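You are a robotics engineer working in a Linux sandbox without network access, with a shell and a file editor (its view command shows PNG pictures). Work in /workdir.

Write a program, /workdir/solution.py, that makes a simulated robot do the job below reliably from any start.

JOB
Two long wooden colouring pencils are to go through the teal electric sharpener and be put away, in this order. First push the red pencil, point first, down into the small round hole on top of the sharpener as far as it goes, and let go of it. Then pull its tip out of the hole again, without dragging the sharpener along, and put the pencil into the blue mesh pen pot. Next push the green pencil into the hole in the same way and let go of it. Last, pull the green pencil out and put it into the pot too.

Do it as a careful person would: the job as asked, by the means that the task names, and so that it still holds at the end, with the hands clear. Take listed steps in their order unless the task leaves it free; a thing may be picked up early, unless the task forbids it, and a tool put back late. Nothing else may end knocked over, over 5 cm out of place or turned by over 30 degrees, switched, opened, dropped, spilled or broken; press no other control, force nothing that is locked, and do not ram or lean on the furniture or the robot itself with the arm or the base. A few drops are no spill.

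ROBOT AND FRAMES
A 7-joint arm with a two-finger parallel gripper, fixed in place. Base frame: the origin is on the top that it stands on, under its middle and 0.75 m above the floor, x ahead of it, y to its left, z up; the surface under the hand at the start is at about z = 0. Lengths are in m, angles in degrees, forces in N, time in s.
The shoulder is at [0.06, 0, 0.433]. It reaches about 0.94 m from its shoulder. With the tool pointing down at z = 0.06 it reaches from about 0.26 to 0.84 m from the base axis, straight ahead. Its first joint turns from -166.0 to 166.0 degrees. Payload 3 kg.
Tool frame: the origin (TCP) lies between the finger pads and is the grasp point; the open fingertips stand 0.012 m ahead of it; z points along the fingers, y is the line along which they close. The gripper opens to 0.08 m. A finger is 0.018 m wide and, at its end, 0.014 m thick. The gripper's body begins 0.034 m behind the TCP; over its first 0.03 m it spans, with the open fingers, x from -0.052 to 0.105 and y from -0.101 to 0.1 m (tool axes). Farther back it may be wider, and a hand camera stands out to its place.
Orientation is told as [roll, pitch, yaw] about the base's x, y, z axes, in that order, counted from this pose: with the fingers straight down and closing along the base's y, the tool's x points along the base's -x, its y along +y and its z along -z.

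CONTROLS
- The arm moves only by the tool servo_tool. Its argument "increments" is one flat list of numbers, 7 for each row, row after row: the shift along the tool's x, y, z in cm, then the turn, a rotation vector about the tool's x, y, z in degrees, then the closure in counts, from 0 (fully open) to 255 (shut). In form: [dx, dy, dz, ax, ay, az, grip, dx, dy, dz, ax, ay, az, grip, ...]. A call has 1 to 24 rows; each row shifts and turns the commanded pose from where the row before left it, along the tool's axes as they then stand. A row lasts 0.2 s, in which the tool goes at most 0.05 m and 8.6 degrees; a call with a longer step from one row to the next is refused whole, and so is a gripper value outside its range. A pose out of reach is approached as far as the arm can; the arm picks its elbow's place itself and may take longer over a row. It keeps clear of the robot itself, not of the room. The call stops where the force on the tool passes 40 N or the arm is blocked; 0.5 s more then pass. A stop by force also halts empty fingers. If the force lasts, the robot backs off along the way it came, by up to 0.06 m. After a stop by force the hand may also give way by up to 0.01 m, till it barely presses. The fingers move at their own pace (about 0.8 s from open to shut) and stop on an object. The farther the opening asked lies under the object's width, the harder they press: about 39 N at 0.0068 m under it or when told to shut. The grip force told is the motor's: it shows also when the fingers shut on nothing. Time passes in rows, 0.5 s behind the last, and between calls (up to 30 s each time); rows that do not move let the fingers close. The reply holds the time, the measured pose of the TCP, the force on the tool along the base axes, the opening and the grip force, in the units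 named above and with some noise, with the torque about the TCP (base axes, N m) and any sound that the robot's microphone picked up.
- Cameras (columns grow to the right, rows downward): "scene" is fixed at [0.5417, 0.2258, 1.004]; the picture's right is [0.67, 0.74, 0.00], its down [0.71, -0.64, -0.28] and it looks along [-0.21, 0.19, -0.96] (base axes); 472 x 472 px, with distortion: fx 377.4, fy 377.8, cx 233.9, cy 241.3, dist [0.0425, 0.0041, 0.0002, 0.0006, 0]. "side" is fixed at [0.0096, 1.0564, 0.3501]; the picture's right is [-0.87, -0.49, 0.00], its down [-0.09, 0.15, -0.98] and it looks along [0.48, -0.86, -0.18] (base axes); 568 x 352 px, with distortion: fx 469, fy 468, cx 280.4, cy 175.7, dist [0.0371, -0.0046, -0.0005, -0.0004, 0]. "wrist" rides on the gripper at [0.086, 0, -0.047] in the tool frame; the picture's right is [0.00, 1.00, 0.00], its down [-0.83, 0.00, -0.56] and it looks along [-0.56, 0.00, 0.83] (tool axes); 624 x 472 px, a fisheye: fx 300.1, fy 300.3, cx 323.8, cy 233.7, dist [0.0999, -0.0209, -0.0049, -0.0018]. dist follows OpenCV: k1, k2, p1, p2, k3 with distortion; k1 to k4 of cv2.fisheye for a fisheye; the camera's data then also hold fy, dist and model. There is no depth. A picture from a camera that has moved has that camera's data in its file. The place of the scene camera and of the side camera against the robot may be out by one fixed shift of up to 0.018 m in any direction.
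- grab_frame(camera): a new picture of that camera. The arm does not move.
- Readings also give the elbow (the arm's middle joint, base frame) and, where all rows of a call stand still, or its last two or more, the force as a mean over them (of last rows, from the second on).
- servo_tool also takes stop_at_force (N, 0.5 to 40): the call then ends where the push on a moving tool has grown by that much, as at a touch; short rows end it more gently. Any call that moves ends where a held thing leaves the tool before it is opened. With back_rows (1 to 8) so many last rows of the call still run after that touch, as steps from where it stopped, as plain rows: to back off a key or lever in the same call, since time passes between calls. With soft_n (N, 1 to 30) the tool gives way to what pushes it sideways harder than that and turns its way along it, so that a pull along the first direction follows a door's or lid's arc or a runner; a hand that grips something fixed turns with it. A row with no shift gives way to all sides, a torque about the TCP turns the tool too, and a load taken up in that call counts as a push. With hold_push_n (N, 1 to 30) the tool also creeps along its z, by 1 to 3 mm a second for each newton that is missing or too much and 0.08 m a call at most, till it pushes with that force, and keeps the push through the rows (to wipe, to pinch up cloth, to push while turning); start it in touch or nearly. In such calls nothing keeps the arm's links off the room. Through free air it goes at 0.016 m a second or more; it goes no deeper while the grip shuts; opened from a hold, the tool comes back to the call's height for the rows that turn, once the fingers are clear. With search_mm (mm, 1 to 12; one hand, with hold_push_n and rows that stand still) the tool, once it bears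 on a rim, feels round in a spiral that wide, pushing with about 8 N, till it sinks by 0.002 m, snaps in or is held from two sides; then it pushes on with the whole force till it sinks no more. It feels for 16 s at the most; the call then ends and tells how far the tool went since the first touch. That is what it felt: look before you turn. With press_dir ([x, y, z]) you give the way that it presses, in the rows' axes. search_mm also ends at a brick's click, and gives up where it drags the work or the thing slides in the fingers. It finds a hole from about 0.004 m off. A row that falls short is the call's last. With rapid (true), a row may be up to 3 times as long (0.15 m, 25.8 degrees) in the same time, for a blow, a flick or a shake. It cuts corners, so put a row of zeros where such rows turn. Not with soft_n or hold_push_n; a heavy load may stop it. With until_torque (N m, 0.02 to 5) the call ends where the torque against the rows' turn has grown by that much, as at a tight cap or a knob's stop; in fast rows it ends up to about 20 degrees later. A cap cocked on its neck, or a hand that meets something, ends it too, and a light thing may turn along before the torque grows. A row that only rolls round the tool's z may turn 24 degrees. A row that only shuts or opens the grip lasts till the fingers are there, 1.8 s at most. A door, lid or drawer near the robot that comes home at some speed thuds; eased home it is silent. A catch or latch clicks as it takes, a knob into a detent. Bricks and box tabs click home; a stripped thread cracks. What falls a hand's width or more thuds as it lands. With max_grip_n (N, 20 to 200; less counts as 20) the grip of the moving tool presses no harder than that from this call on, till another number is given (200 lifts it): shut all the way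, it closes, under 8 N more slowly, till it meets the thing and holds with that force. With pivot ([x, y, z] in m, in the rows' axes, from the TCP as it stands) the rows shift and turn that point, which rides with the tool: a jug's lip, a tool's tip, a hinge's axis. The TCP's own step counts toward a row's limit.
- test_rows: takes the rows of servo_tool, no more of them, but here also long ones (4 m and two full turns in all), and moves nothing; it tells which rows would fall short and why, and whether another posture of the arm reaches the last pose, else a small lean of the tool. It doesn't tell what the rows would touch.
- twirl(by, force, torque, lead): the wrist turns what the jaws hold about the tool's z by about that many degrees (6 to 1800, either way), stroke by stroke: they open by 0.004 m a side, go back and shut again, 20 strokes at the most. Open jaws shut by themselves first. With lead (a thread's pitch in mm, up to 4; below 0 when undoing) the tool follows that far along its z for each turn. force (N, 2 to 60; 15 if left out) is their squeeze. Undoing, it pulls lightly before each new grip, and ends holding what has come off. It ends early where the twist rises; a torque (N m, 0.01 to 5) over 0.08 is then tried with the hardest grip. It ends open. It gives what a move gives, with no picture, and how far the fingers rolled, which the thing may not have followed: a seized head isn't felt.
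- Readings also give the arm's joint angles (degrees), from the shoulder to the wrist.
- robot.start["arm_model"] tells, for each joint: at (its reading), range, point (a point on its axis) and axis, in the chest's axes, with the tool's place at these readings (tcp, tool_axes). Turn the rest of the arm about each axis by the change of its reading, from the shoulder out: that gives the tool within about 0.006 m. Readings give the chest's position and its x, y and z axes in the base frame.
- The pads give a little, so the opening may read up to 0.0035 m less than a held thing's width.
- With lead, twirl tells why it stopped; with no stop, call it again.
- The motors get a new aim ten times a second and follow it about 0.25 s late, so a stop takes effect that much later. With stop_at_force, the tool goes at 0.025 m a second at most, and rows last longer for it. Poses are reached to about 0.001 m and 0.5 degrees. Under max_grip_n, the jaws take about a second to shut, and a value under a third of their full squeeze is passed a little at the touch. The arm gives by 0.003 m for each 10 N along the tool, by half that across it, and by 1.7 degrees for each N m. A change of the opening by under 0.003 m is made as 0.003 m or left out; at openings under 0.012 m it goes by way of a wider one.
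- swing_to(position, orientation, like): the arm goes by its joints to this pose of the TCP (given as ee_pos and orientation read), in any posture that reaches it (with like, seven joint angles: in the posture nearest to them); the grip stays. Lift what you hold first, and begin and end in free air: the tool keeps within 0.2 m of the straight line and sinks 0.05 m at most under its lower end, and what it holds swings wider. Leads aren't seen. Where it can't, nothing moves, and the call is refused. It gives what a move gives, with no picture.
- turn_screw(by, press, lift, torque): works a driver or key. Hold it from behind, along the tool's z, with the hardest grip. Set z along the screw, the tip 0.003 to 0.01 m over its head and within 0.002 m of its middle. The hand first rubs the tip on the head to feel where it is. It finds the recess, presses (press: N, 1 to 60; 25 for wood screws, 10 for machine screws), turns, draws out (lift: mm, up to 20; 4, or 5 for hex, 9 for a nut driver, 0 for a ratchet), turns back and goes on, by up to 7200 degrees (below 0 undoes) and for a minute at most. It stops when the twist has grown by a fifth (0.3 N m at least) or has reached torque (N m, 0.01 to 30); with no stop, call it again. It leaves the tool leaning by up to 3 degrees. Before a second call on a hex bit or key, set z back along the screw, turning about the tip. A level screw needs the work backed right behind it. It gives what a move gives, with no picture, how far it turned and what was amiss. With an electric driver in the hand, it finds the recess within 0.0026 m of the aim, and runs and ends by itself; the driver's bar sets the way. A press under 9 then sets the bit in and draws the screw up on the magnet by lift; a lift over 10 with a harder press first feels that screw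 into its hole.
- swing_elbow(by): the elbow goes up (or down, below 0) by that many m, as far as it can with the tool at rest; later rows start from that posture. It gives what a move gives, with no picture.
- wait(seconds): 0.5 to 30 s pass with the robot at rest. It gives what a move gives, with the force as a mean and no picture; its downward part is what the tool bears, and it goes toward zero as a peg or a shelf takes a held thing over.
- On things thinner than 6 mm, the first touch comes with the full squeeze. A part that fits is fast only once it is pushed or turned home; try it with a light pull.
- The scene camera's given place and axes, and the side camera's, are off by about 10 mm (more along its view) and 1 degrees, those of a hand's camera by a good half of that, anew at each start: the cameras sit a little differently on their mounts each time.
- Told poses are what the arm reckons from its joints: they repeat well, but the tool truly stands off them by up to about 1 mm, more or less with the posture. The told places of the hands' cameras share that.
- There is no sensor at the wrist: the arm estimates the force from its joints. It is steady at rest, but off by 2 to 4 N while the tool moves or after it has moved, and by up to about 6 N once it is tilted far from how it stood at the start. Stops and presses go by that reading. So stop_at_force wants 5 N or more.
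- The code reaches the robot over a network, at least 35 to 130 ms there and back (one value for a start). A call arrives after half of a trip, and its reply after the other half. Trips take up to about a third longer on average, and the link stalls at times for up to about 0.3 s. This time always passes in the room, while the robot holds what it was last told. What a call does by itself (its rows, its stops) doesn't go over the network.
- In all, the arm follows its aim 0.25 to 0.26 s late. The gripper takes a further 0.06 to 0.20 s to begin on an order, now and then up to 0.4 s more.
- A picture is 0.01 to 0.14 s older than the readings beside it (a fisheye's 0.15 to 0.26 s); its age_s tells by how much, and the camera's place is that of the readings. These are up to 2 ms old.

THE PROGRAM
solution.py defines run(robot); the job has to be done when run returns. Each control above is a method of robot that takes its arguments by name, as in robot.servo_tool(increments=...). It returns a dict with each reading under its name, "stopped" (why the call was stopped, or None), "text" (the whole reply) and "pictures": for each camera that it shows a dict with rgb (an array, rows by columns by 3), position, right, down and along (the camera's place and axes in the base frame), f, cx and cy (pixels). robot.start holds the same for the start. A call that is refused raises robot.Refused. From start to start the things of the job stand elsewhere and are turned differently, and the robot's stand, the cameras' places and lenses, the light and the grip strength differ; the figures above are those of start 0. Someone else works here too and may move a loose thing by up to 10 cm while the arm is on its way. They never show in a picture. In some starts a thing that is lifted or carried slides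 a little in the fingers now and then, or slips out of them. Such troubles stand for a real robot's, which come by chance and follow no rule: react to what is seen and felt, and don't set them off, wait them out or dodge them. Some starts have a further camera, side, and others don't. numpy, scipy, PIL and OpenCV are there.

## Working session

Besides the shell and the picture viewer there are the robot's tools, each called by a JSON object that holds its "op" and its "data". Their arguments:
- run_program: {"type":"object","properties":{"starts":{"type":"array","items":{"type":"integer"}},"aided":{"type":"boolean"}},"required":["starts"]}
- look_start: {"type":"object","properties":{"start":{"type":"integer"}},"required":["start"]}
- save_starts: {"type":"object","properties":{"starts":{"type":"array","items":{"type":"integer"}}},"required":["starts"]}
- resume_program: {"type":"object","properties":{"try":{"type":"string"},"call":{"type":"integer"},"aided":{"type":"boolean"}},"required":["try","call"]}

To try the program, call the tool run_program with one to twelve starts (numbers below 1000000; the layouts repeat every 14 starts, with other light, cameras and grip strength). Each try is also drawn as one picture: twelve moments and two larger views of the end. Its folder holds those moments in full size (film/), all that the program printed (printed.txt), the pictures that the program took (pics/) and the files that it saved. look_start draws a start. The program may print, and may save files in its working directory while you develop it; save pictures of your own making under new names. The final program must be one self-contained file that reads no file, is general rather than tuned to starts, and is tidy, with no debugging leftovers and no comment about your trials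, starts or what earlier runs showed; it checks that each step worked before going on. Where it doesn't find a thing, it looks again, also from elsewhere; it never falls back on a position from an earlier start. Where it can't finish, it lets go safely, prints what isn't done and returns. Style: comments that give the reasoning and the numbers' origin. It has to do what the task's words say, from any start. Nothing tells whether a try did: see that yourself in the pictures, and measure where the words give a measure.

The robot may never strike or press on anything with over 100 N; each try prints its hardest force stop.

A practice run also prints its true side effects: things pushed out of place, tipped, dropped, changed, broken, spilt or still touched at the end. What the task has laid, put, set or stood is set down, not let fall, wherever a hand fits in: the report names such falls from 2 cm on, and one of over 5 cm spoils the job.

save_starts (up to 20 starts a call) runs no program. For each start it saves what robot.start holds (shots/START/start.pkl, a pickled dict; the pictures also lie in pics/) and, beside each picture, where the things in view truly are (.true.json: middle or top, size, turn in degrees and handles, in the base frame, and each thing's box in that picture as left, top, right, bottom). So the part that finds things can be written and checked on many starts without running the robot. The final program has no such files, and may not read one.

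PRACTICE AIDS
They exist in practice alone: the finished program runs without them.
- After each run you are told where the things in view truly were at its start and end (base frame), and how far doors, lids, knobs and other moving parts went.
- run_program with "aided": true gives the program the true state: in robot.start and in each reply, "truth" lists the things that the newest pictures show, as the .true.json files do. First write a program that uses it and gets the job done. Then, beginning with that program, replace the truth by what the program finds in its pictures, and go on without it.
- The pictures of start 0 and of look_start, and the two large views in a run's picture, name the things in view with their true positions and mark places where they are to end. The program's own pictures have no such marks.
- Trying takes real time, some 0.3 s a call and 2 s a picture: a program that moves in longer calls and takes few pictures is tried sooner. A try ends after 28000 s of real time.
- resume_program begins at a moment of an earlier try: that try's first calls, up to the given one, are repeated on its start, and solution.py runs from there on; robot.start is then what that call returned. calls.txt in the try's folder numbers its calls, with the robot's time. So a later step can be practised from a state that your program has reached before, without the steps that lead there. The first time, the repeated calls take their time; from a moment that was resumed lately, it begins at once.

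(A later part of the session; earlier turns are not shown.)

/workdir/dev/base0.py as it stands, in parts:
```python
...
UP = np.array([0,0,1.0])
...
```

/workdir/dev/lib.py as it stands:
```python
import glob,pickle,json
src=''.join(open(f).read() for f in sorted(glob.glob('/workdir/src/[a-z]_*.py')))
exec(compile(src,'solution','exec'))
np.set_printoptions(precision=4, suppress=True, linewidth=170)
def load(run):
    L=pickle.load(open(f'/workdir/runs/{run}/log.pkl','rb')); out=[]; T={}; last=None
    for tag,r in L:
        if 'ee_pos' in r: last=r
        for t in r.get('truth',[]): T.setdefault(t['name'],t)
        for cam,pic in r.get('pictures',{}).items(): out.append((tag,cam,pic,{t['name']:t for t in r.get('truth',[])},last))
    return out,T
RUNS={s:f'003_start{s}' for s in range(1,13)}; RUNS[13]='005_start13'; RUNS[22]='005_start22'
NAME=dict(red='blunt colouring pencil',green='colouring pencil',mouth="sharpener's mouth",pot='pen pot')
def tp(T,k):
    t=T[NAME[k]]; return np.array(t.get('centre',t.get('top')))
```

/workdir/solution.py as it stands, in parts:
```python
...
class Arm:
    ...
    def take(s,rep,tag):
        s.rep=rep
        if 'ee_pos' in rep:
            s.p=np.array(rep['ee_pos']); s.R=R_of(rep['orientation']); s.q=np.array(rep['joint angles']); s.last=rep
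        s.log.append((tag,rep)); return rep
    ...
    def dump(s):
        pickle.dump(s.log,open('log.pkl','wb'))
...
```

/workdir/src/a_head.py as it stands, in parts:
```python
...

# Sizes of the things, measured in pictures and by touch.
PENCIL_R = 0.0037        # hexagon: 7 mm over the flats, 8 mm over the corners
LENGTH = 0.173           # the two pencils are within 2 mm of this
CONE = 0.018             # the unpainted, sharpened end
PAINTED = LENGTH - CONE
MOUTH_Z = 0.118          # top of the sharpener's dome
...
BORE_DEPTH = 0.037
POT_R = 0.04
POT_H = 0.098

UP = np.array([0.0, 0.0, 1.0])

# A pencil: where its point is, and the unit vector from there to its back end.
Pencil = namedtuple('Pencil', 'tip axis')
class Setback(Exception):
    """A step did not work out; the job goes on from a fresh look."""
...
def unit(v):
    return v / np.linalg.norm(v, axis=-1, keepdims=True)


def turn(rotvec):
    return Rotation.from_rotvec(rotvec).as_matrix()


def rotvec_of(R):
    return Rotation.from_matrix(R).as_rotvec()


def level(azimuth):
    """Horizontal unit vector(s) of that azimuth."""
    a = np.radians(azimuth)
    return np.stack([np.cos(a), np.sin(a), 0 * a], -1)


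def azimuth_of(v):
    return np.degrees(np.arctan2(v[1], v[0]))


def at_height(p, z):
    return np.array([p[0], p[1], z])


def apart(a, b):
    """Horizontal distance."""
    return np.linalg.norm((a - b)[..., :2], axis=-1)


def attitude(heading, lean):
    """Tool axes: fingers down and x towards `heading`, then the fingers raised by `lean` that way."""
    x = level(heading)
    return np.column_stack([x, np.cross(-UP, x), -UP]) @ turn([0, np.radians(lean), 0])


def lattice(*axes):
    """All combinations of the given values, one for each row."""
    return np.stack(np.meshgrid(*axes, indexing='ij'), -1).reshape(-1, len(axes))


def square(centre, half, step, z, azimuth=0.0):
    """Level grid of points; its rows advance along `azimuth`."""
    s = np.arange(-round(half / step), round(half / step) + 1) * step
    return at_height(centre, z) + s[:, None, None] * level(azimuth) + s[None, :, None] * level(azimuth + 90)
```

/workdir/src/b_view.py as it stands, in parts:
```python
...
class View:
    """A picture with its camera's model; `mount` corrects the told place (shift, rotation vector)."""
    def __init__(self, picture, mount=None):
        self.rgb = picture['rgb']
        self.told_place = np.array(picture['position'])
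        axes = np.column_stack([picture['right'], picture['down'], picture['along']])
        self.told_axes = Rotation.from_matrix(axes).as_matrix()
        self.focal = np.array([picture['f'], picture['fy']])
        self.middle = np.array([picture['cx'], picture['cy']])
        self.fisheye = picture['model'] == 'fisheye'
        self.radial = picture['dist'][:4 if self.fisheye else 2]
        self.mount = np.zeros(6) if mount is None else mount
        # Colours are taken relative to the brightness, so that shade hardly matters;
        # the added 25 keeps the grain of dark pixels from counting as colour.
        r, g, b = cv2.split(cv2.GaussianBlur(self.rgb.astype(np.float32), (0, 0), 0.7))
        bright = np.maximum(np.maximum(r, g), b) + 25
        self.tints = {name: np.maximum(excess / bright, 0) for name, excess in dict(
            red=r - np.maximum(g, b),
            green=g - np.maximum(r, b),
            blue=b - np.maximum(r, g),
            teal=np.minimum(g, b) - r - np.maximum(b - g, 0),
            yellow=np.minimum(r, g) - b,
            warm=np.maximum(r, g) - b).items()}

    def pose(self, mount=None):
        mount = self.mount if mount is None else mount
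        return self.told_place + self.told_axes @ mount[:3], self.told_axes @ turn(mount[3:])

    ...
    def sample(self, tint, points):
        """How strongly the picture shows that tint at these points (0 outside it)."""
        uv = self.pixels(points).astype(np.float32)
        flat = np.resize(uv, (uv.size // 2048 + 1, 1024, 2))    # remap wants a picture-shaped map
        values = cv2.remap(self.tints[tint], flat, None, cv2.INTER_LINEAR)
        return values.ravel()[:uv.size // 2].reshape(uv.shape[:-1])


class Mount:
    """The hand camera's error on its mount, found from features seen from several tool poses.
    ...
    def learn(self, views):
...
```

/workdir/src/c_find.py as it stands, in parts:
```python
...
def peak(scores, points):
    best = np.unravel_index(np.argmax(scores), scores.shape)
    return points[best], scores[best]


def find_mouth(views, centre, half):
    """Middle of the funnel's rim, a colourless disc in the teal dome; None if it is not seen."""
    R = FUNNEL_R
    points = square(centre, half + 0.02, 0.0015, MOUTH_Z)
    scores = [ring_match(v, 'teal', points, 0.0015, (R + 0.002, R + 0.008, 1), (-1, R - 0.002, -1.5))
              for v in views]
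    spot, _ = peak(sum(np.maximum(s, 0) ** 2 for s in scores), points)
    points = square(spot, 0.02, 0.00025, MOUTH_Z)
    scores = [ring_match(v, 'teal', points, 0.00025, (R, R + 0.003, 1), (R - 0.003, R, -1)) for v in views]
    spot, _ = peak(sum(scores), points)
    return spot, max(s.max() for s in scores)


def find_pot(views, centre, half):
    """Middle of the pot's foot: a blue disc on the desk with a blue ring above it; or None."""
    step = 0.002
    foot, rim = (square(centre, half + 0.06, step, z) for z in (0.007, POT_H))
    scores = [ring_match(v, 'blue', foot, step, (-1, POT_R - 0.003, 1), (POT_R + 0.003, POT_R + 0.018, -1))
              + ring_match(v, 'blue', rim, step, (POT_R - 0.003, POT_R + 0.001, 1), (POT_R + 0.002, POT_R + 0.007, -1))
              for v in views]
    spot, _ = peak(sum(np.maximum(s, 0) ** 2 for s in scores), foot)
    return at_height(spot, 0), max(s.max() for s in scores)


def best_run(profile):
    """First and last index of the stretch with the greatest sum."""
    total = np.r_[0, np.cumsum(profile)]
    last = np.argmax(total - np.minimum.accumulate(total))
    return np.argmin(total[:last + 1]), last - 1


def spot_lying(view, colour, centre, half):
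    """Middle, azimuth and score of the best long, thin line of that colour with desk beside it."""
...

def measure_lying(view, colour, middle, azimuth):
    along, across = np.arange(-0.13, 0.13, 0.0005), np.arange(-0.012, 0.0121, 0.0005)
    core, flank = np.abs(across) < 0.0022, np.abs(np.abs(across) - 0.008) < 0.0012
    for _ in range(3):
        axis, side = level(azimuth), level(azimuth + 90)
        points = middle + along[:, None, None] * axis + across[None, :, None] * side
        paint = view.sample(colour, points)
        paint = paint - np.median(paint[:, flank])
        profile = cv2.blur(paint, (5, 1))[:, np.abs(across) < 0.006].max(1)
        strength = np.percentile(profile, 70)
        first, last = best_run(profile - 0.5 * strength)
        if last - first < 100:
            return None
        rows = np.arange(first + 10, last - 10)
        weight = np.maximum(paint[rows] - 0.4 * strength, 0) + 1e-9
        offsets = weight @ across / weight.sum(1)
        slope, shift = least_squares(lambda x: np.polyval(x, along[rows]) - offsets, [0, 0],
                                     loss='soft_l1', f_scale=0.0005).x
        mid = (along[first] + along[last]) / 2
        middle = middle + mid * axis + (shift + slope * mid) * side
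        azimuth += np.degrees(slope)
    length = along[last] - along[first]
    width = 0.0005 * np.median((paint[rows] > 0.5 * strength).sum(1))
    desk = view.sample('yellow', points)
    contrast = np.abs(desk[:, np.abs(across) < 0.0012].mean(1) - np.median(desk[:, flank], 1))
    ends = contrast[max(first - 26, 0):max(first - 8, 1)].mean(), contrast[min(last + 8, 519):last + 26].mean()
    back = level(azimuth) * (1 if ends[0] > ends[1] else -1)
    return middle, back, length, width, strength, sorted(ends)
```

View /workdir/dev/s.png

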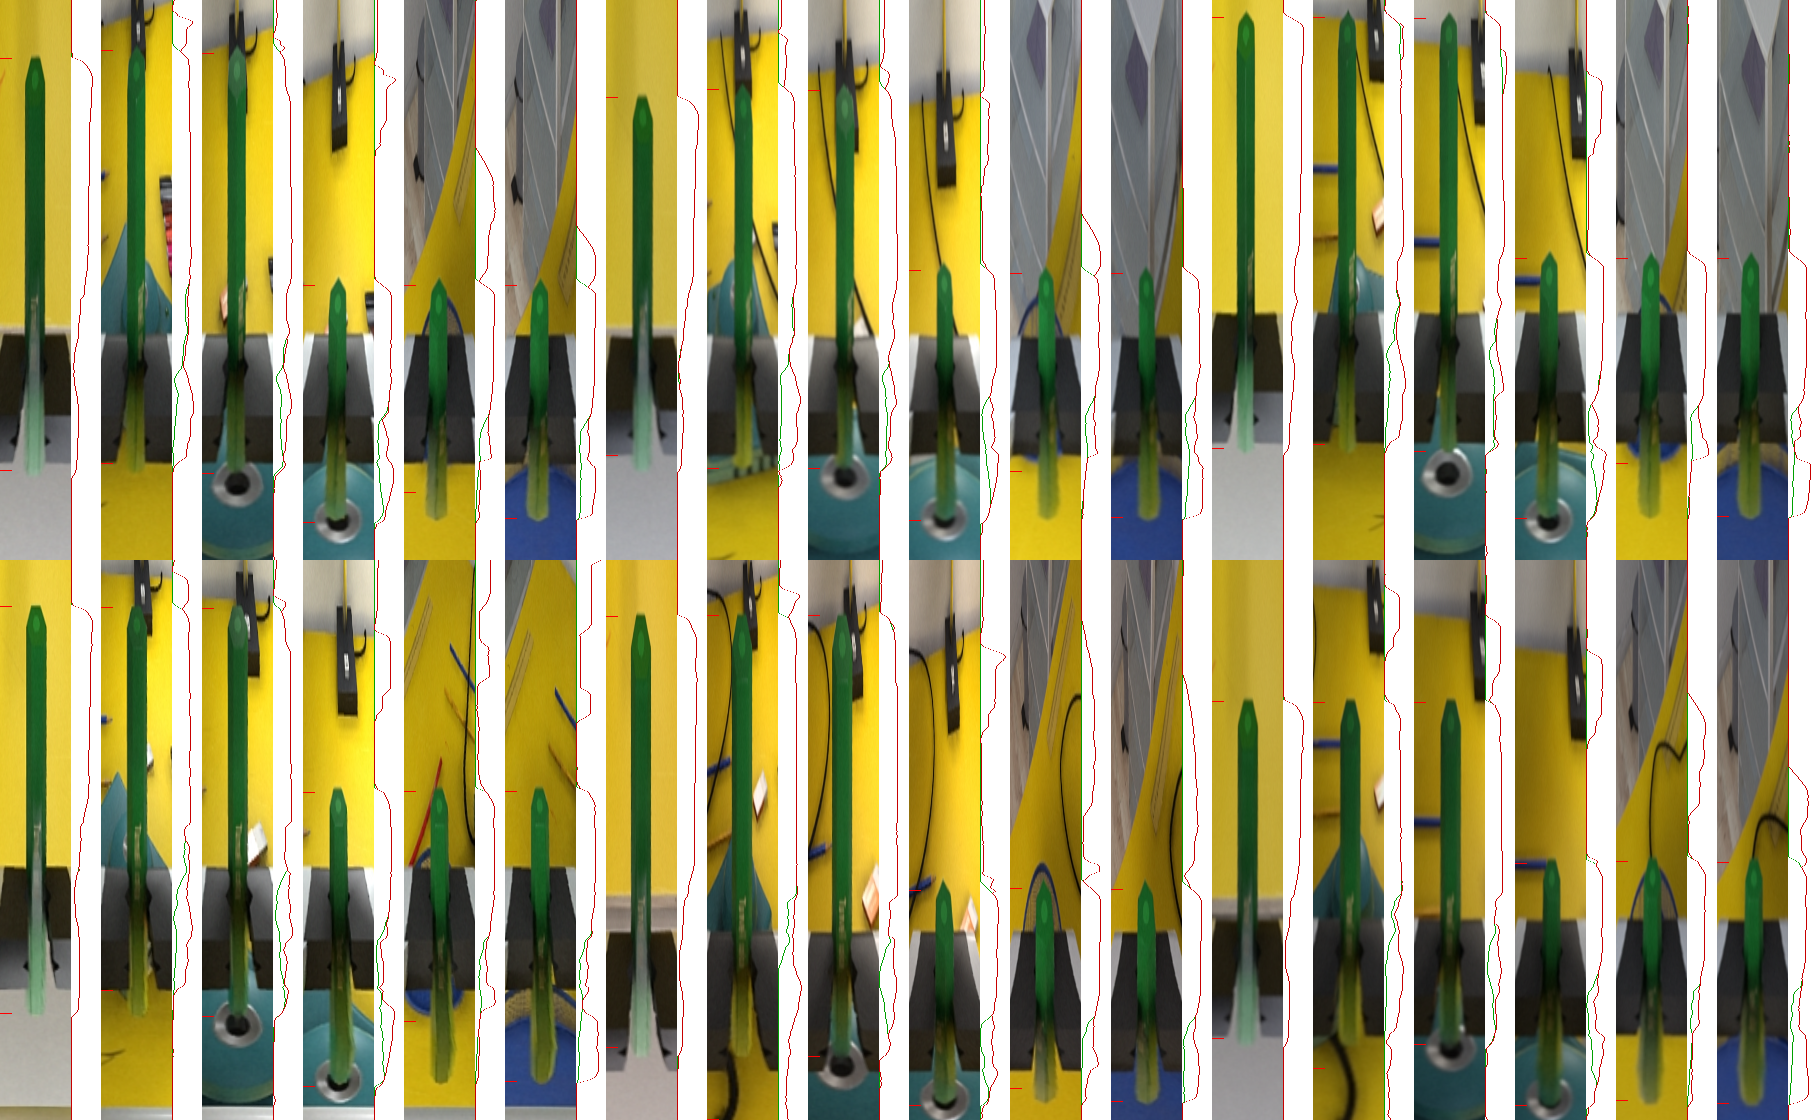

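```bash
cd /workdir/src; cat > d_held.py <<'EOF'
def measure_held(view, colour, tcp, axes, believed):
    """The pencil between the pads, in the tool frame; None if it is not seen there.

    The pads keep it in the tool's x-z plane, and the camera looks along that plane.
    The bearings of the two painted ends tell how it has turned and slid.
    """
    eye = (view.pose()[0] - tcp) @ axes
    bearings = np.radians(np.arange(14, 95, 0.1))       # from the tool's -x towards its z
    rays = np.column_stack([-np.cos(bearings), 0 * bearings, np.sin(bearings)])
    away = np.array([-believed.axis[2], 0, believed.axis[0]])
    reach = np.clip((believed.tip - eye) @ away / np.maximum(rays @ away, 1e-3), 0.03, 0.24)
    line = eye * [1, 0, 1] + reach[:, None] * rays
    across = np.arange(-0.0124, 0.0125, 0.0004)
    points = tcp + (line[:, None] + across[:, None] * [0, 1, 0]) @ axes.T

    def ridge(values):
        """By how much a 6 mm band exceeds both its neighbours, for each place across."""
        core, flank = cv2.blur(values, (15, 1)), cv2.blur(values, (5, 1))
        return core[:, 18:-18] - np.maximum(flank[:, 3:-33], flank[:, 33:-3])

    own, warm = ridge(view.sample(colour, points)), view.sample('warm', points)
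    near = np.flatnonzero(line[:, 0] > 0.006)
    strength = np.median(own[near[:30]].max(1))
    near = near[:1 + np.argmax(np.cumsum(own[near].max(1) - 0.5 * strength))]
    # Seen at a grazing angle the far part mirrors the desk, so any contrast counts there.
    mixed = np.maximum(own, np.maximum(ridge(warm), ridge(-warm)))
    far = np.flatnonzero(line[:, 0] < -0.015)[::-1]
    far = far[:1 + np.argmax(np.cumsum(np.minimum(mixed[far].max(1), 0.2) - 0.09))]
    if strength < 0.12 or len(near) < 20 or len(far) < 20:
        return None

    def sideways(scores):
        weight = np.maximum(scores.mean(0) - 0.5 * scores.mean(0).max(), 1e-9)
        return weight @ across[18:-18] / weight.sum()

    def shape(x):
        """From its slope in the plane, the point's distance from the pads and its depth in them."""
        axis = np.array([np.cos(x[0]), 0, -np.sin(x[0])])
        return Pencil(np.array([0, 0, x[2]]) - x[1] * axis, axis)

    def misfit(x):
        tip, axis = shape(x)
        rim = 0.0033 * np.array([-axis[2], 0, axis[0]])     # the outline is one edge of each end
        ends = np.array([tip + LENGTH * axis + rim, tip + CONE * axis - rim]) - eye
        errors = np.arctan2(ends[:, 2], -ends[:, 0]) - bearings[[near[-1], far[-1]]]
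        return np.r_[errors / np.radians([0.5, 0.2]), (x - start) / [0.1, 0.008, 0.0015]]

    out = -believed.tip[0] / believed.axis[0]
    start = np.array([-np.arcsin(believed.axis[2]), out, believed.tip[2] + out * believed.axis[2]])
    tip, axis = shape(least_squares(misfit, start, x_scale=[0.1, 0.01, 0.01]).x)
    # Sideways offsets at the pads and at the far end take up what the calibration has left.
    at_pads, at_end = sideways(own[near[:40]]), sideways(mixed[far[-20:-3]])
    skew = (at_pads - at_end) / (line[near[20], 0] - line[far[-10], 0])
    tip[1], axis[1] = at_end - skew * (line[far[-10], 0] - tip[0]), skew
    return Pencil(tip, unit(axis))


def line_scores(views, colour, tips, axes, stations):
    """How much more of the colour lies on each of many lines than 5.5 mm beside it: (lines, stations)."""
    points = tips[:, None] + stations[:, None] * axes[:, None]
    total = 0
    for view in views:
        side = unit(np.cross(axes[:, None], points - view.pose()[0]))
        left, a, b, right = (view.sample(colour, points + t * side) for t in (-0.0055, -0.002, 0.002, 0.0055))
        total = total + (a + b - left - right) / 2
    return total / len(views)


def best_line(views, colour, tips, axes, stations):
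    """The mean of the lines that fit about equally well, and their score."""
    scores = line_scores(views, colour, tips, axes, stations).mean(1)
    weight = np.maximum(scores - 0.9 * scores.max(), 1e-12)
    return Pencil(weight @ tips / weight.sum(), unit(weight @ axes)), scores.max()


def find_standing(views, colour, mouth):
    """The pencil that stands in the sharpener, or None."""
    # The bore is wider than a pencil, which so leans up to some 9 degrees about the bore's top.
    throat = mouth - 0.012 * UP
    leans = np.arange(-0.22, 0.221, 0.008)
    axes = unit(lattice(leans, leans, [1.0]))
    (_, axis), score = best_line(views, colour, throat + 0 * axes, axes, np.arange(0.04, 0.14, 0.007))
    stations = np.arange(0.04, 0.21, 0.001)
    profile = line_scores(views, colour, throat[None], axis[None], stations)[0]
    top = stations[np.argmax(np.cumsum(profile - 0.5 * score))] - PENCIL_R     # its far edge is what shows
    return Pencil(throat + (top - LENGTH) * axis, axis), score


def find_potted(views, colour, pot):
    """The pencil that stands in the pot, or None."""
    def disc(step, z):
        points = square(pot, POT_R, step, z).reshape(-1, 3)
        return points[apart(points, pot) < POT_R - 0.001]

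    feet, rests = disc(0.009, 0.004), disc(0.004, POT_H)
    tips = np.repeat(feet, len(rests), 0)
    axes = unit(np.tile(rests, (len(feet), 1)) - tips)
    return best_line(views, colour, tips, axes, np.arange(0.03, 0.17, 0.012))


EOF
cd ../dev; cat >> lib.py <<'EOF'
def R_of(o): return Rotation.from_euler('xyz',o,degrees=True).as_matrix()@np.diag([-1.,1,-1])
EOF
cat > t.py <<'EOF'
from lib import *
for s in (1,2,3,4,5,13):
    P,T=load(f'005_start{s}'); M=Mount(); M.learn([View(p,M.error) for t,c,p,*_ in P if t in('s_wrist','hover_wrist','swung_wrist')])
    print('start',s); St=[]
    for t,c,p,Tn,l in P:
        v=View(p,M.error); tcp=np.array(l['ee_pos']); R=R_of(l['orientation'])
        if t in ('lift_wrist','swung_wrist','over_wrist','out_wrist','pot_wrist','potin_wrist'):
            L=0.115 if t[:2] in('li','sw','ov') else .145
            ax=np.array([np.cos(.21),0,-np.sin(.21)]); b=Pencil(np.array([0,0,.011 if L<.12 else .003])-L*ax,ax)
            h=measure_held(v,'green',tcp,R,b)
            if h is None: print('  ',t,None); continue
            cw=tcp+R@(h.tip+h.axis*.0865); tr=Tn.get(NAME['green'])
            x=''
            if t in('over_wrist','out_wrist'):
                m,sc=find_mouth([v],tp(T,'mouth'),.13); x='mouth %s %.2f tip-mouth %s'%(((m-tp(T,'mouth'))[:2]*1000).round(1),sc,((tcp+R@h.tip-m)*1000).round(1))
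            if t[:3]=='pot':
                m,sc=find_pot([v],tp(T,'pot'),.13 if t=='pot_wrist' else .05); x='pot %s %.2f'%(((m-tp(Tn if NAME['pot'] in Tn else T,'pot'))[:2]*1000).round(1),sc)
            print('  %-12s'%t,(h.tip*1000).round(1),'th %.1f skew %.1f'%(-np.degrees(np.arcsin(h.axis[2])),np.degrees(h.axis[1])),'cerr',((cw-tr['centre'])@R*1000).round(1) if tr else None,'tilt %.1f'%np.degrees(np.arccos(-(R@h.axis)[2])),tr and tr['tilt'],x)
        if t=='stand_wrist': St.append((v,Tn))
        if t=='end_wrist':
            m,sc=find_pot([v],tp(T,'pot'),.1); h,sc2=find_potted([v],'green',m); print('   end pot',((m-tp(Tn,'pot'))[:2]*1000).round(1),'%.2f'%sc,((h.tip+h.axis*.0865-tp(Tn,'green'))*1000).round(1),'%.2f'%sc2,'red %.2f'%find_potted([v],'red',m)[1])
    V=[v for v,_ in St[:2]]; m,sc=find_mouth(V,tp(T,'mouth'),.03); h,sc2=find_standing(V,'green',m)
    print('   stand mouth',((m-tp(T,'mouth'))[:2]*1000).round(1),'%.2f'%sc,'tip',h.tip,((h.tip+h.axis*.0865-tp(St[0][1],'green'))*1000).round(1),'%.2f'%sc2,'tilt %.1f'%np.degrees(np.arccos(h.axis[2])),St[0][1][NAME['green']]['tilt'],'red %.2f'%find_standing(V,'red',m)[1])
EOF
python3 t.py
```

```text
start 1
  lift_wrist   [-109.3   -0.6   34.3] th 12.0 skew 0.2 cerr [ 0.5 -0.5  0. ] tilt 90.0 90 
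  swung_wrist  [-105.8   -3.    36.9] th 13.6 skew 1.3 cerr [ 2.8 -1.2 -0.7] tilt 178.0 180 
  over_wrist   [-108.7   -0.8   33.6] th 11.7 skew 0.0 cerr [ 0.6 -0.8 -1.3] tilt 179.6 180 mouth [0.2 0.3] 0.18 tip-mouth [ 0.3  0.7 16.4]
  out_wrist    [-140.4   -1.    26.3] th 9.4 skew 0.2 cerr [ 0.4 -0.2 -1. ] tilt 177.3 178 mouth [0.2 0. ] 0.20 tip-mouth [-0.9  2.3 14.2]
  pot_wrist    [-139.7   -1.6   27.5] th 9.9 skew 0.4 cerr [ 1.2 -0.6 -0.7] tilt 177.8 178 pot [ 60. -44.] 0.02
  pot_wrist    [-139.8   -1.    28.1] th 10.1 skew 0.2 cerr [ 0.5 -0.2 -0.3] tilt 178.0 178 pot [2. 0.] 0.35
  potin_wrist  [-139.9   -0.4   26.2] th 9.4 skew 0.0 cerr [ 0.7 -0.4 -0.2] tilt 155.4 155 pot [-26.   2.] 0.19
   end pot [0. 0.] 0.38 [-8.8  0.  13.6] 0.39 red 0.03
   stand mouth [0.5 0. ] 0.18 tip [0.4954 0.1416 0.0783] [ 0.7 -0.4 -3.3] 0.40 tilt 3.3 177 red 0.04
start 2
  lift_wrist   [-108.9    0.3   34.7] th 12.2 skew -0.0 cerr [ 0.2 -0.2  0.2] tilt 90.2 90 
  swung_wrist  [-107.1    0.3   34.3] th 12.2 skew -0.1 cerr [ 1.9  0.5 -1. ] tilt 180.0 180 
  over_wrist   [-107.7   -0.5   34. ] th 12.0 skew 0.4 cerr [ 1.  -0.  -0.5] tilt 179.6 180 mouth [ 0.2 -1. ] 0.18 tip-mouth [ 0.1  1.7 17.6]
  out_wrist    [-136.8    0.1   23.2] th 8.3 skew 0.1 cerr [ 4.1  0.6 -3. ] tilt 176.2 176 mouth [ 0.2 -0.8] 0.19 tip-mouth [-1.9  2.2 18.4]
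  pot_wrist    [-136.8    0.4   24.9] th 9.0 skew 0.1 cerr [ 4.7  0.8 -2. ] tilt 176.8 176 pot [66. 34.] 0.04
  pot_wrist    [-135.3    1.1   24.9] th 9.0 skew -0.3 cerr [ 6.2  1.  -2.7] tilt 176.8 176 pot [4. 0.] 0.37
  potin_wrist  [-138.3    1.2   23.3] th 8.3 skew -0.3 cerr [  -0.6 -402.6 -146.9] tilt 154.5 90 pot [-25.  -2.] 0.20
   end pot [1. 0.] 0.38 [-7.5 -1.  15. ] 0.40 red 0.03
   stand mouth [ 0.2 -1.3] 0.17 tip [0.54   0.2    0.0755] [ 0.8 -1.2 -6.5] 0.38 tilt 6.3 174 red 0.03
start 3
  lift_wrist   [-106.    -0.8   38.2] th 14.3 skew -0.1 cerr [ 1.7 -0.5 -1.5] tilt 92.4 91 
  swung_wrist  [-104.2   -3.1   39.9] th 15.3 skew 1.2 cerr [ 3.3 -1.7 -1.3] tilt 176.2 179 
  over_wrist   [-105.2   -0.3   37.5] th 14.0 skew -0.2 cerr [ 2.2 -1.  -2.2] tilt 177.8 179 mouth [0.8 0.3] 0.21 tip-mouth [ 2.  -2.8 19.1]
  out_wrist    [-142.2   -1.5   24.2] th 8.5 skew 0.3 cerr [-0.3 -0.9  0.2] tilt 176.4 177 mouth [0.8 0.5] 0.20 tip-mouth [-0.5  1.2 13.3]
  pot_wrist    [-140.8   -1.1   25.9] th 9.2 skew 0.3 cerr [ 0.3 -0.7  0.3] tilt 177.1 177 pot [-16.   0.] 0.05
  pot_wrist    [-140.7   -1.2   25.2] th 9.0 skew 0.1 cerr [ 0.  -0.7  1. ] tilt 176.9 177 pot [2. 0.] 0.37
  potin_wrist  [-141.4   -1.1   23.4] th 8.2 skew 0.1 cerr [  -4.  -404.8 -147.3] tilt 154.0 90 pot [-24.   4.] 0.21
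   end pot [0. 0.] 0.38 [-7.4  1.  14.3] 0.40 red 0.02
   stand mouth [0.8 0. ] 0.19 tip [0.5482 0.2522 0.0784] [ 1.1 -0.5 -3.4] 0.39 tilt 4.1 177 red 0.03
start 4
  lift_wrist   [-109.5    0.    34. ] th 11.8 skew 0.1 cerr [0.1 0.1 0.3] tilt 89.8 90 
  swung_wrist  [-108.8   -0.1   34.3] th 12.0 skew 0.2 cerr [1.1 0.  0.3] tilt 179.8 180 
  over_wrist   [-109.4    0.5   33.4] th 11.5 skew -0.1 cerr [ 0.4 -0.2  0.3] tilt 179.4 180 mouth [ 0.5 -0.8] 0.22 tip-mouth [-1.9  1.  15.9]
  out_wrist    [-139.5    0.8   16.2] th 5.4 skew -0.2 cerr [ 2.3  0.3 -1.7] tilt 173.5 174 mouth [ 1.  -1.5] 0.20 tip-mouth [-4.5  3.6 15.6]
  pot_wrist    [-138.6    1.3   18.8] th 6.4 skew -0.4 cerr [ 2.8  0.5 -1. ] tilt 174.4 173 pot [-16.   2.] 0.07
  pot_wrist    [-139.7    0.9   17.5] th 5.9 skew -0.4 cerr [ 1.5  0.7 -0.7] tilt 173.9 173 pot [2. 0.] 0.27
  potin_wrist  [-141.     1.1   12.8] th 4.0 skew -0.3 cerr [ 0.7  1.  -0.8] tilt 150.3 151 pot [-22.  -2.] 0.21
   end pot [ 0. -2.] 0.37 [ 2.7 -1.  15.4] 0.44 red 0.04
   stand mouth [ 0. -1.] 0.19 tip [0.513  0.2282 0.0805] [-0.9 -0.5 -1.6] 0.42 tilt 6.7 173 red 0.03
start 5
  lift_wrist   [-108.7   -0.1   36.6] th 13.2 skew -0.1 cerr [-0.  -0.4  0.3] tilt 90.9 90 
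  swung_wrist  [-117.7   -3.3   12.7] th 1.0 skew 1.6 cerr [-6.2 -0.4 -5.8] tilt 169.1 180 
  over_wrist   [-108.8   -0.    34.5] th 12.1 skew -0.2 cerr [ 182.7  103.7 -186.5] tilt 179.6 90 mouth [0.5 0.8] 0.13 tip-mouth [-0.2 -0.9 16.5]
  out_wrist    [-141.4    0.2   26.9] th 9.6 skew -0.1 cerr [ 180.4  103.  -186.2] tilt 177.4 90 mouth [0.  0.8] 0.21 tip-mouth [-1.4  1.6 14.9]
  pot_wrist    [-140.5   -0.8   27.8] th 10.0 skew 0.2 cerr [-0.1 -0.6 -0.3] tilt 177.8 178 pot [-2.  2.] 0.05
  pot_wrist    [-140.9    0.5   28.3] th 10.1 skew -0.2 cerr [ 0.  -0.1 -0.4] tilt 178.1 178 pot [0. 2.] 0.24
  potin_wrist  [-141.4    0.1   24. ] th 8.4 skew -0.2 cerr [-0.1 -0.4  0.2] tilt 154.3 154 pot [-28.   0.] 0.13
   end pot [0. 0.] 0.36 [-19.    2.   13.3] 0.35 red 0.05
   stand mouth [0.  0.5] 0.20 tip [0.5747 0.1759 0.0783] [ 0.7  0.6 -3.3] 0.36 tilt 2.9 178 red 0.04
start 13
  lift_wrist   [-111.    -0.4   33.9] th 11.6 skew 0.2 cerr [-1.   0.3  0.4] tilt 89.9 90 
  swung_wrist  [-122.8    0.5    4.3] th -2.8 skew 0.1 cerr [-11.1   1.   -7.2] tilt 165.1 180 
  over_wrist   [-111.8   -0.    32.5] th 10.9 skew 0.3 cerr [ 172.3   85.5 -216.6] tilt 178.7 90 mouth [-0.7  0.3] 0.14 tip-mouth [-0.8  1.5 13.8]
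  out_wrist    [-140.5    0.1   16.8] th 5.6 skew 0.1 cerr [ 175.2   87.3 -210.5] tilt 173.6 90 mouth [-0.5  0.2] 0.18 tip-mouth [-3.5  2.4 15.3]
  pot_wrist    [-140.    -1.2   17.1] th 5.7 skew 0.5 cerr [ 2.5 -0.1 -1.6] tilt 173.8 174 pot [-88.  92.] 0.03
  pot_wrist    [-140.4   -0.3   17.8] th 6.0 skew 0.3 cerr [ 1.8  0.1 -0.8] tilt 174.2 174 pot [10. -2.] 0.32
  potin_wrist  [-141.3   -0.3   10.5] th 3.0 skew 0.1 cerr [ 1.2 -0.4 -0.8] tilt 149.1 149 pot [-21.   2.] 0.19
   end pot [-1.  0.] 0.36 [ 1.3  0.  15.1] 0.37 red 0.03
   stand mouth [-0.7 -0.5] 0.17 tip [0.5575 0.2556 0.0785] [ 0.1 -0.9 -3.7] 0.37 tilt 7.2 174 red 0.04
```

```bash
cd /workdir/src; python3 - <<'EOF'
s=open('a_head.py').read()
s=s.replace('''UP = np.array([0.0, 0.0, 1.0])
''','''POT_FLOOR = 0.004

# The hand is tipped by this much against the pencil.  So the camera sees past the
# fingers to the pencil's point, and the wrist stays high when the pencil is upright.
SLANT = 12
TRAVEL_Z = 0.35          # a hanging pencil then clears one that stands in the pot
SURVEY_Z = 0.45          # above the desk lamp, and the whole desk is in view

# Least contrast at which a thing counts as seen: about half of what it gives in poor light.
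SEEN = dict(mouth=0.06, pot=0.15, lying=0.06, upright=0.13)

UP = np.array([0.0, 0.0, 1.0])
''').replace("POT_H = 0.098\n\nPOT_FLOOR","POT_H = 0.098\nPOT_FLOOR")
s=s.replace('''def lattice(*axes):''','''def turn_onto(a, b):
    """The least rotation that takes unit vector a to b."""
    normal = np.cross(a, b)
    return turn(normal * np.arctan2(np.linalg.norm(normal), a @ b) / (np.linalg.norm(normal) + 1e-12))


def angle_between(a, b):
    return np.degrees(np.arccos(np.clip(a @ b, -1, 1)))


def lattice(*axes):''')
open('a_head.py','w').write(s)
s=open('b_view.py').read()
s=s.replace('''        self.tints = {name: np.maximum(excess / bright, 0) for name, excess in dict(
            red=r - np.maximum(g, b),
            green=g - np.maximum(r, b),
            blue=b - np.maximum(r, g),
            teal=np.minimum(g, b) - r - np.maximum(b - g, 0),
            yellow=np.minimum(r, g) - b,
            warm=np.maximum(r, g) - b).items()}
''','''        self.tints = {name: np.maximum(excess / bright, 0) for name, excess in dict(
            red=r - np.maximum(g, b),
            green=g - np.maximum(r, b),
            blue=b - np.maximum(r, g),
            teal=np.minimum(g, b) - r - np.maximum(b - g, 0),
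            yellow=np.minimum(r, g) - b,
            warm=np.maximum(r, g) - b).items()}
        # Bare desk is yellow and as bright as its surroundings, which the thin black cord is not.
        self.tints['desk'] = self.tints['yellow'] * bright / cv2.dilate(bright, np.ones((7, 7)))
''')
open('b_view.py','w').write(s)
s=open('c_find.py').read()
s=s.replace('''    spot, _ = peak(sum(scores), points)
    return spot, max(s.max() for s in scores)''','''    spot, best = peak(sum(scores), points)
    return spot if max(s[best] for s in scores) > SEEN['mouth'] else None''')
s=s.replace('''    spot, _ = peak(sum(np.maximum(s, 0) ** 2 for s in scores), foot)
    return at_height(spot, 0), max(s.max() for s in scores)''','''    spot, best = peak(sum(np.maximum(s, 0) ** 2 for s in scores), foot)
    return at_height(spot, 0) if max(s[best] for s in scores) > SEEN['pot'] else None''')
s=s.replace("    return points[best], scores[best]","    return points[best], best")
s=s[:s.index('def measure_lying')]+'''def measure_lying(view, colour, middle, azimuth):
    """The pencil whose paint runs about through `middle`; None if no such pencil is there."""
    along, across = np.arange(-0.14, 0.14, 0.0005), np.arange(-0.012, 0.0121, 0.0005)
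    flank = np.abs(np.abs(across) - 0.008) < 0.0012
    for _ in range(3):
        axis, side = level(azimuth), level(azimuth + 90)
        points = middle + along[:, None, None] * axis + across[:, None] * side
        paint = view.sample(colour, points)
        paint -= np.median(paint[:, flank])
        profile = cv2.blur(paint, (5, 1))[:, np.abs(across) < 0.007].max(1)
        strength = np.percentile(profile, 70)
        first, last = best_run(profile - 0.45 * strength)
        if strength < SEEN['lying'] or last - first < 100:
            return None
        rows = np.arange(first + 10, last - 10)
        weight = np.maximum(paint[rows] - 0.4 * strength, 0) + 1e-9
        offsets = weight @ across / weight.sum(1)
        slope, shift = least_squares(lambda x: np.polyval(x, along[rows]) - offsets, [0, 0],
                                     loss='soft_l1', f_scale=0.0005).x
        halfway = (along[first] + along[last]) / 2
        middle = middle + halfway * axis + (shift + slope * halfway) * side
        azimuth = azimuth + np.degrees(slope)
    width = 0.0005 * np.median((paint[rows] > 0.5 * strength).sum(1))
    if abs(along[last] - along[first] - PAINTED) > 0.025 or width > 0.01:
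        return None

    # Past one end of the paint, bare wood shows against the desk: that is the point.
    yellow = view.sample('yellow', points)
    wood = np.abs(yellow[:, np.abs(across) < 0.0012].mean(1) - np.median(yellow[:, flank], 1))
    before, beyond = (wood.take(end + way * np.arange(8, 26), mode='clip').mean()
                      for end, way in ((first, -1), (last, 1)))
    axis = level(azimuth) * (1 if before > beyond else -1)
    return Pencil(middle - (CONE + PAINTED / 2) * axis, axis)


def find_lying(views, colour, centre, half):
    """The pencil of that colour on the desk, from the view that shows it best; or None."""
    spots = [(*spot_lying(view, colour, centre, half), view) for view in views]
    for middle, azimuth, score, view in sorted(spots, key=lambda spot: -spot[2]):
        pencil = measure_lying(view, colour, middle, azimuth) if score > SEEN['lying'] else None
        if pencil:
            return pencil
    return None


'''
open('c_find.py','w').write(s)
s=open('d_held.py').read()
s=s.replace('''    top = stations[np.argmax(np.cumsum(profile - 0.5 * score))] - PENCIL_R     # its far edge is what shows
    return Pencil(throat + (top - LENGTH) * axis, axis), score''','''    top = stations[np.argmax(np.cumsum(profile - 0.5 * score))]
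    return Pencil(throat + (top - LENGTH) * axis, axis) if score > SEEN['upright'] else None''')
s=s.replace('''    return best_line(views, colour, tips, axes, np.arange(0.03, 0.17, 0.012))''','''    pencil, score = best_line(views, colour, tips, axes, np.arange(0.03, 0.17, 0.012))
    return pencil if score > SEEN['upright'] else None''').replace("disc(0.009, 0.004)","disc(0.009, POT_FLOOR)")
open('d_held.py','w').write(s)
EOF
cat > e_arm.py <<'EOF'
# ---------------------------------------------------------------- the arm

class Kinematics:
    """The arm's joints, as robot.start describes them."""

    def __init__(self, start):
        model = start['arm_model']
        chest, axes = np.array(start['chest position']), np.array(start['chest axes']).T
        self.readings, self.limits = np.array(model['at']), np.array(model['range'])
        self.points, self.axes = np.array(model['point']) @ axes.T + chest, unit(np.array(model['axis']) @ axes.T)
        self.tcp, self.tool = axes @ model['tcp'] + chest, axes @ np.array(model['tool_axes']).T

    def forward(self, joints):
        """The tool's place and axes, and the Jacobian."""
        R, shift, points, axes = np.eye(3), np.zeros(3), [], []
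        for point, axis, step in zip(self.points, self.axes,
                                     turn(self.axes * np.radians(joints - self.readings)[:, None])):
            points.append(R @ point + shift)
            axes.append(R @ axis)
            shift, R = shift + R @ (point - step @ point), R @ step
        tcp = R @ self.tcp + shift
        return tcp, R @ self.tool, np.vstack([np.cross(axes, tcp - points).T, np.transpose(axes)])

    def posture(self, tcp, axes):
        """Joint angles with the elbow up that reach the pose with room to spare; or None."""
        bearing = azimuth_of(tcp - self.points[1])
        # The hand's heading, counted from the way that the arm points.
        heading = (azimuth_of(np.cross(UP, axes[:, 1])) - bearing + 180) % 360 - 180
        if axes[2, 2] < -0.7:       # fingers down: the last joint alone sets the heading
            joints = np.array([bearing, 35, 0, 115, 0, 30, (45 - heading) % 360 - 225])
        else:                       # fingers level: the wrist is bent to one side
            side = np.sign(heading)
            joints = np.array([bearing - 20 * side, 30, 0, 120, 90 * side, 77, 25 * side])
        low, high = self.limits[:, 0] + [5, 5, 5, 20, 5, 5, 5], self.limits[:, 1] - 5
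        weights = np.array([1, 1, 1, 0.3, 0.3, 0.3])     # a radian counts as 0.3 m
        for _ in range(60):
            joints = np.clip(joints, low, high)
            place, tool, jacobian = self.forward(joints)
            error = weights * np.r_[tcp - place, rotvec_of(axes @ tool.T)]
            if np.linalg.norm(error) < 5e-4:
                return joints
            J = weights[:, None] * jacobian
            step = np.degrees(J.T @ np.linalg.solve(J @ J.T + 1e-4 * np.eye(6), error))
            joints = joints + step * min(1, 15 / np.abs(step).max())
        return None


class Arm:
    """The robot's controls in terms of poses; each move is checked."""
    TOLD_ZERO = np.diag([-1.0, 1.0, -1.0])      # tool axes at orientation [0, 0, 0]

    def __init__(self, robot):
        self.robot, self.kinematics, self.mount = robot, Kinematics(robot.start), Mount()
        self.closure = 0
        self.held = None        # the pencil in the fingers, in the tool frame
        self._read(robot.start)

    def _read(self, reply):
        self.tcp = np.array(reply['ee_pos'])
        self.axes = Rotation.from_euler('xyz', reply['orientation'], degrees=True).as_matrix() @ self.TOLD_ZERO
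        self.width, self.push = reply['width'], reply['wrist_force'][2]
        if self.held and self.width < 0.003:
            self.held = None
            raise Setback('the pencil slipped out of the fingers')
        return reply['stopped']

    def move(self, tcp, axes=None, step=0.03, guard=None):
        """Go straight, `step` m a row.  With `guard` (N), tell whether a touch ended the move."""
        shift = tcp - self.tcp
        spin = np.zeros(3) if axes is None else rotvec_of(self.axes.T @ axes)
        n = int(max(np.linalg.norm(shift) / step, np.degrees(np.linalg.norm(spin)) / 6)) + 1
        rows = [[*(100 * shift / n @ self.axes @ turn(spin * k / n)), *np.degrees(spin / n), self.closure]
                for k in range(n)]
        options = dict(stop_at_force=guard) if guard else {}
        for k in range(0, n, 24):
            stopped = self._read(self.robot.servo_tool(increments=np.ravel(rows[k:k + 24]).tolist(), **options))
            if stopped and guard and 'force' in stopped:
                return True
            if stopped:
                raise Setback('the arm was stopped: ' + stopped)
        if not guard and np.linalg.norm(tcp - self.tcp) > 0.012:
            raise Setback('the arm fell short of its aim')
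        return False

    def swing(self, tcp, axes):
        joints = self.kinematics.posture(tcp, axes)
        if joints is None:
            raise Setback('a pose is out of reach')
        orientation = Rotation.from_matrix(axes @ self.TOLD_ZERO).as_euler('xyz', degrees=True)
        try:
            reply = self.robot.swing_to(position=tcp.tolist(), orientation=orientation.tolist(), like=joints.tolist())
        except self.robot.Refused as refusal:
            raise Setback(f'the arm cannot swing there: {refusal}') from None
        if self._read(reply):
            raise Setback('the arm was stopped: ' + reply['stopped'])

    @staticmethod
    def above(tcp, axes):
        """Where swings begin and end: at travelling height and, for level fingers, drawn back."""
        return at_height(tcp - 0.08 * axes[:, 2], max(tcp[2], TRAVEL_Z))

    def rise(self):
        if self.tcp[2] < TRAVEL_Z - 0.01:
            self.move(at_height(self.tcp, TRAVEL_Z))
            if self.axes[2, 2] > -0.7:
                self.move(self.above(self.tcp, self.axes))

    def travel(self, tcp, axes):
        """Up, over and down to a pose."""
        self.rise()
        self.swing(self.above(tcp, axes), axes)
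        self.move(at_height(tcp, self.tcp[2]), axes)
        self.move(tcp, axes)

    def set_jaws(self, opening):
        self.closure = round(255 * (1 - opening / 0.08))
        if opening > 0:
            self.held = None
        self._read(self.robot.servo_tool(increments=[0, 0, 0, 0, 0, 0, self.closure] * 3))

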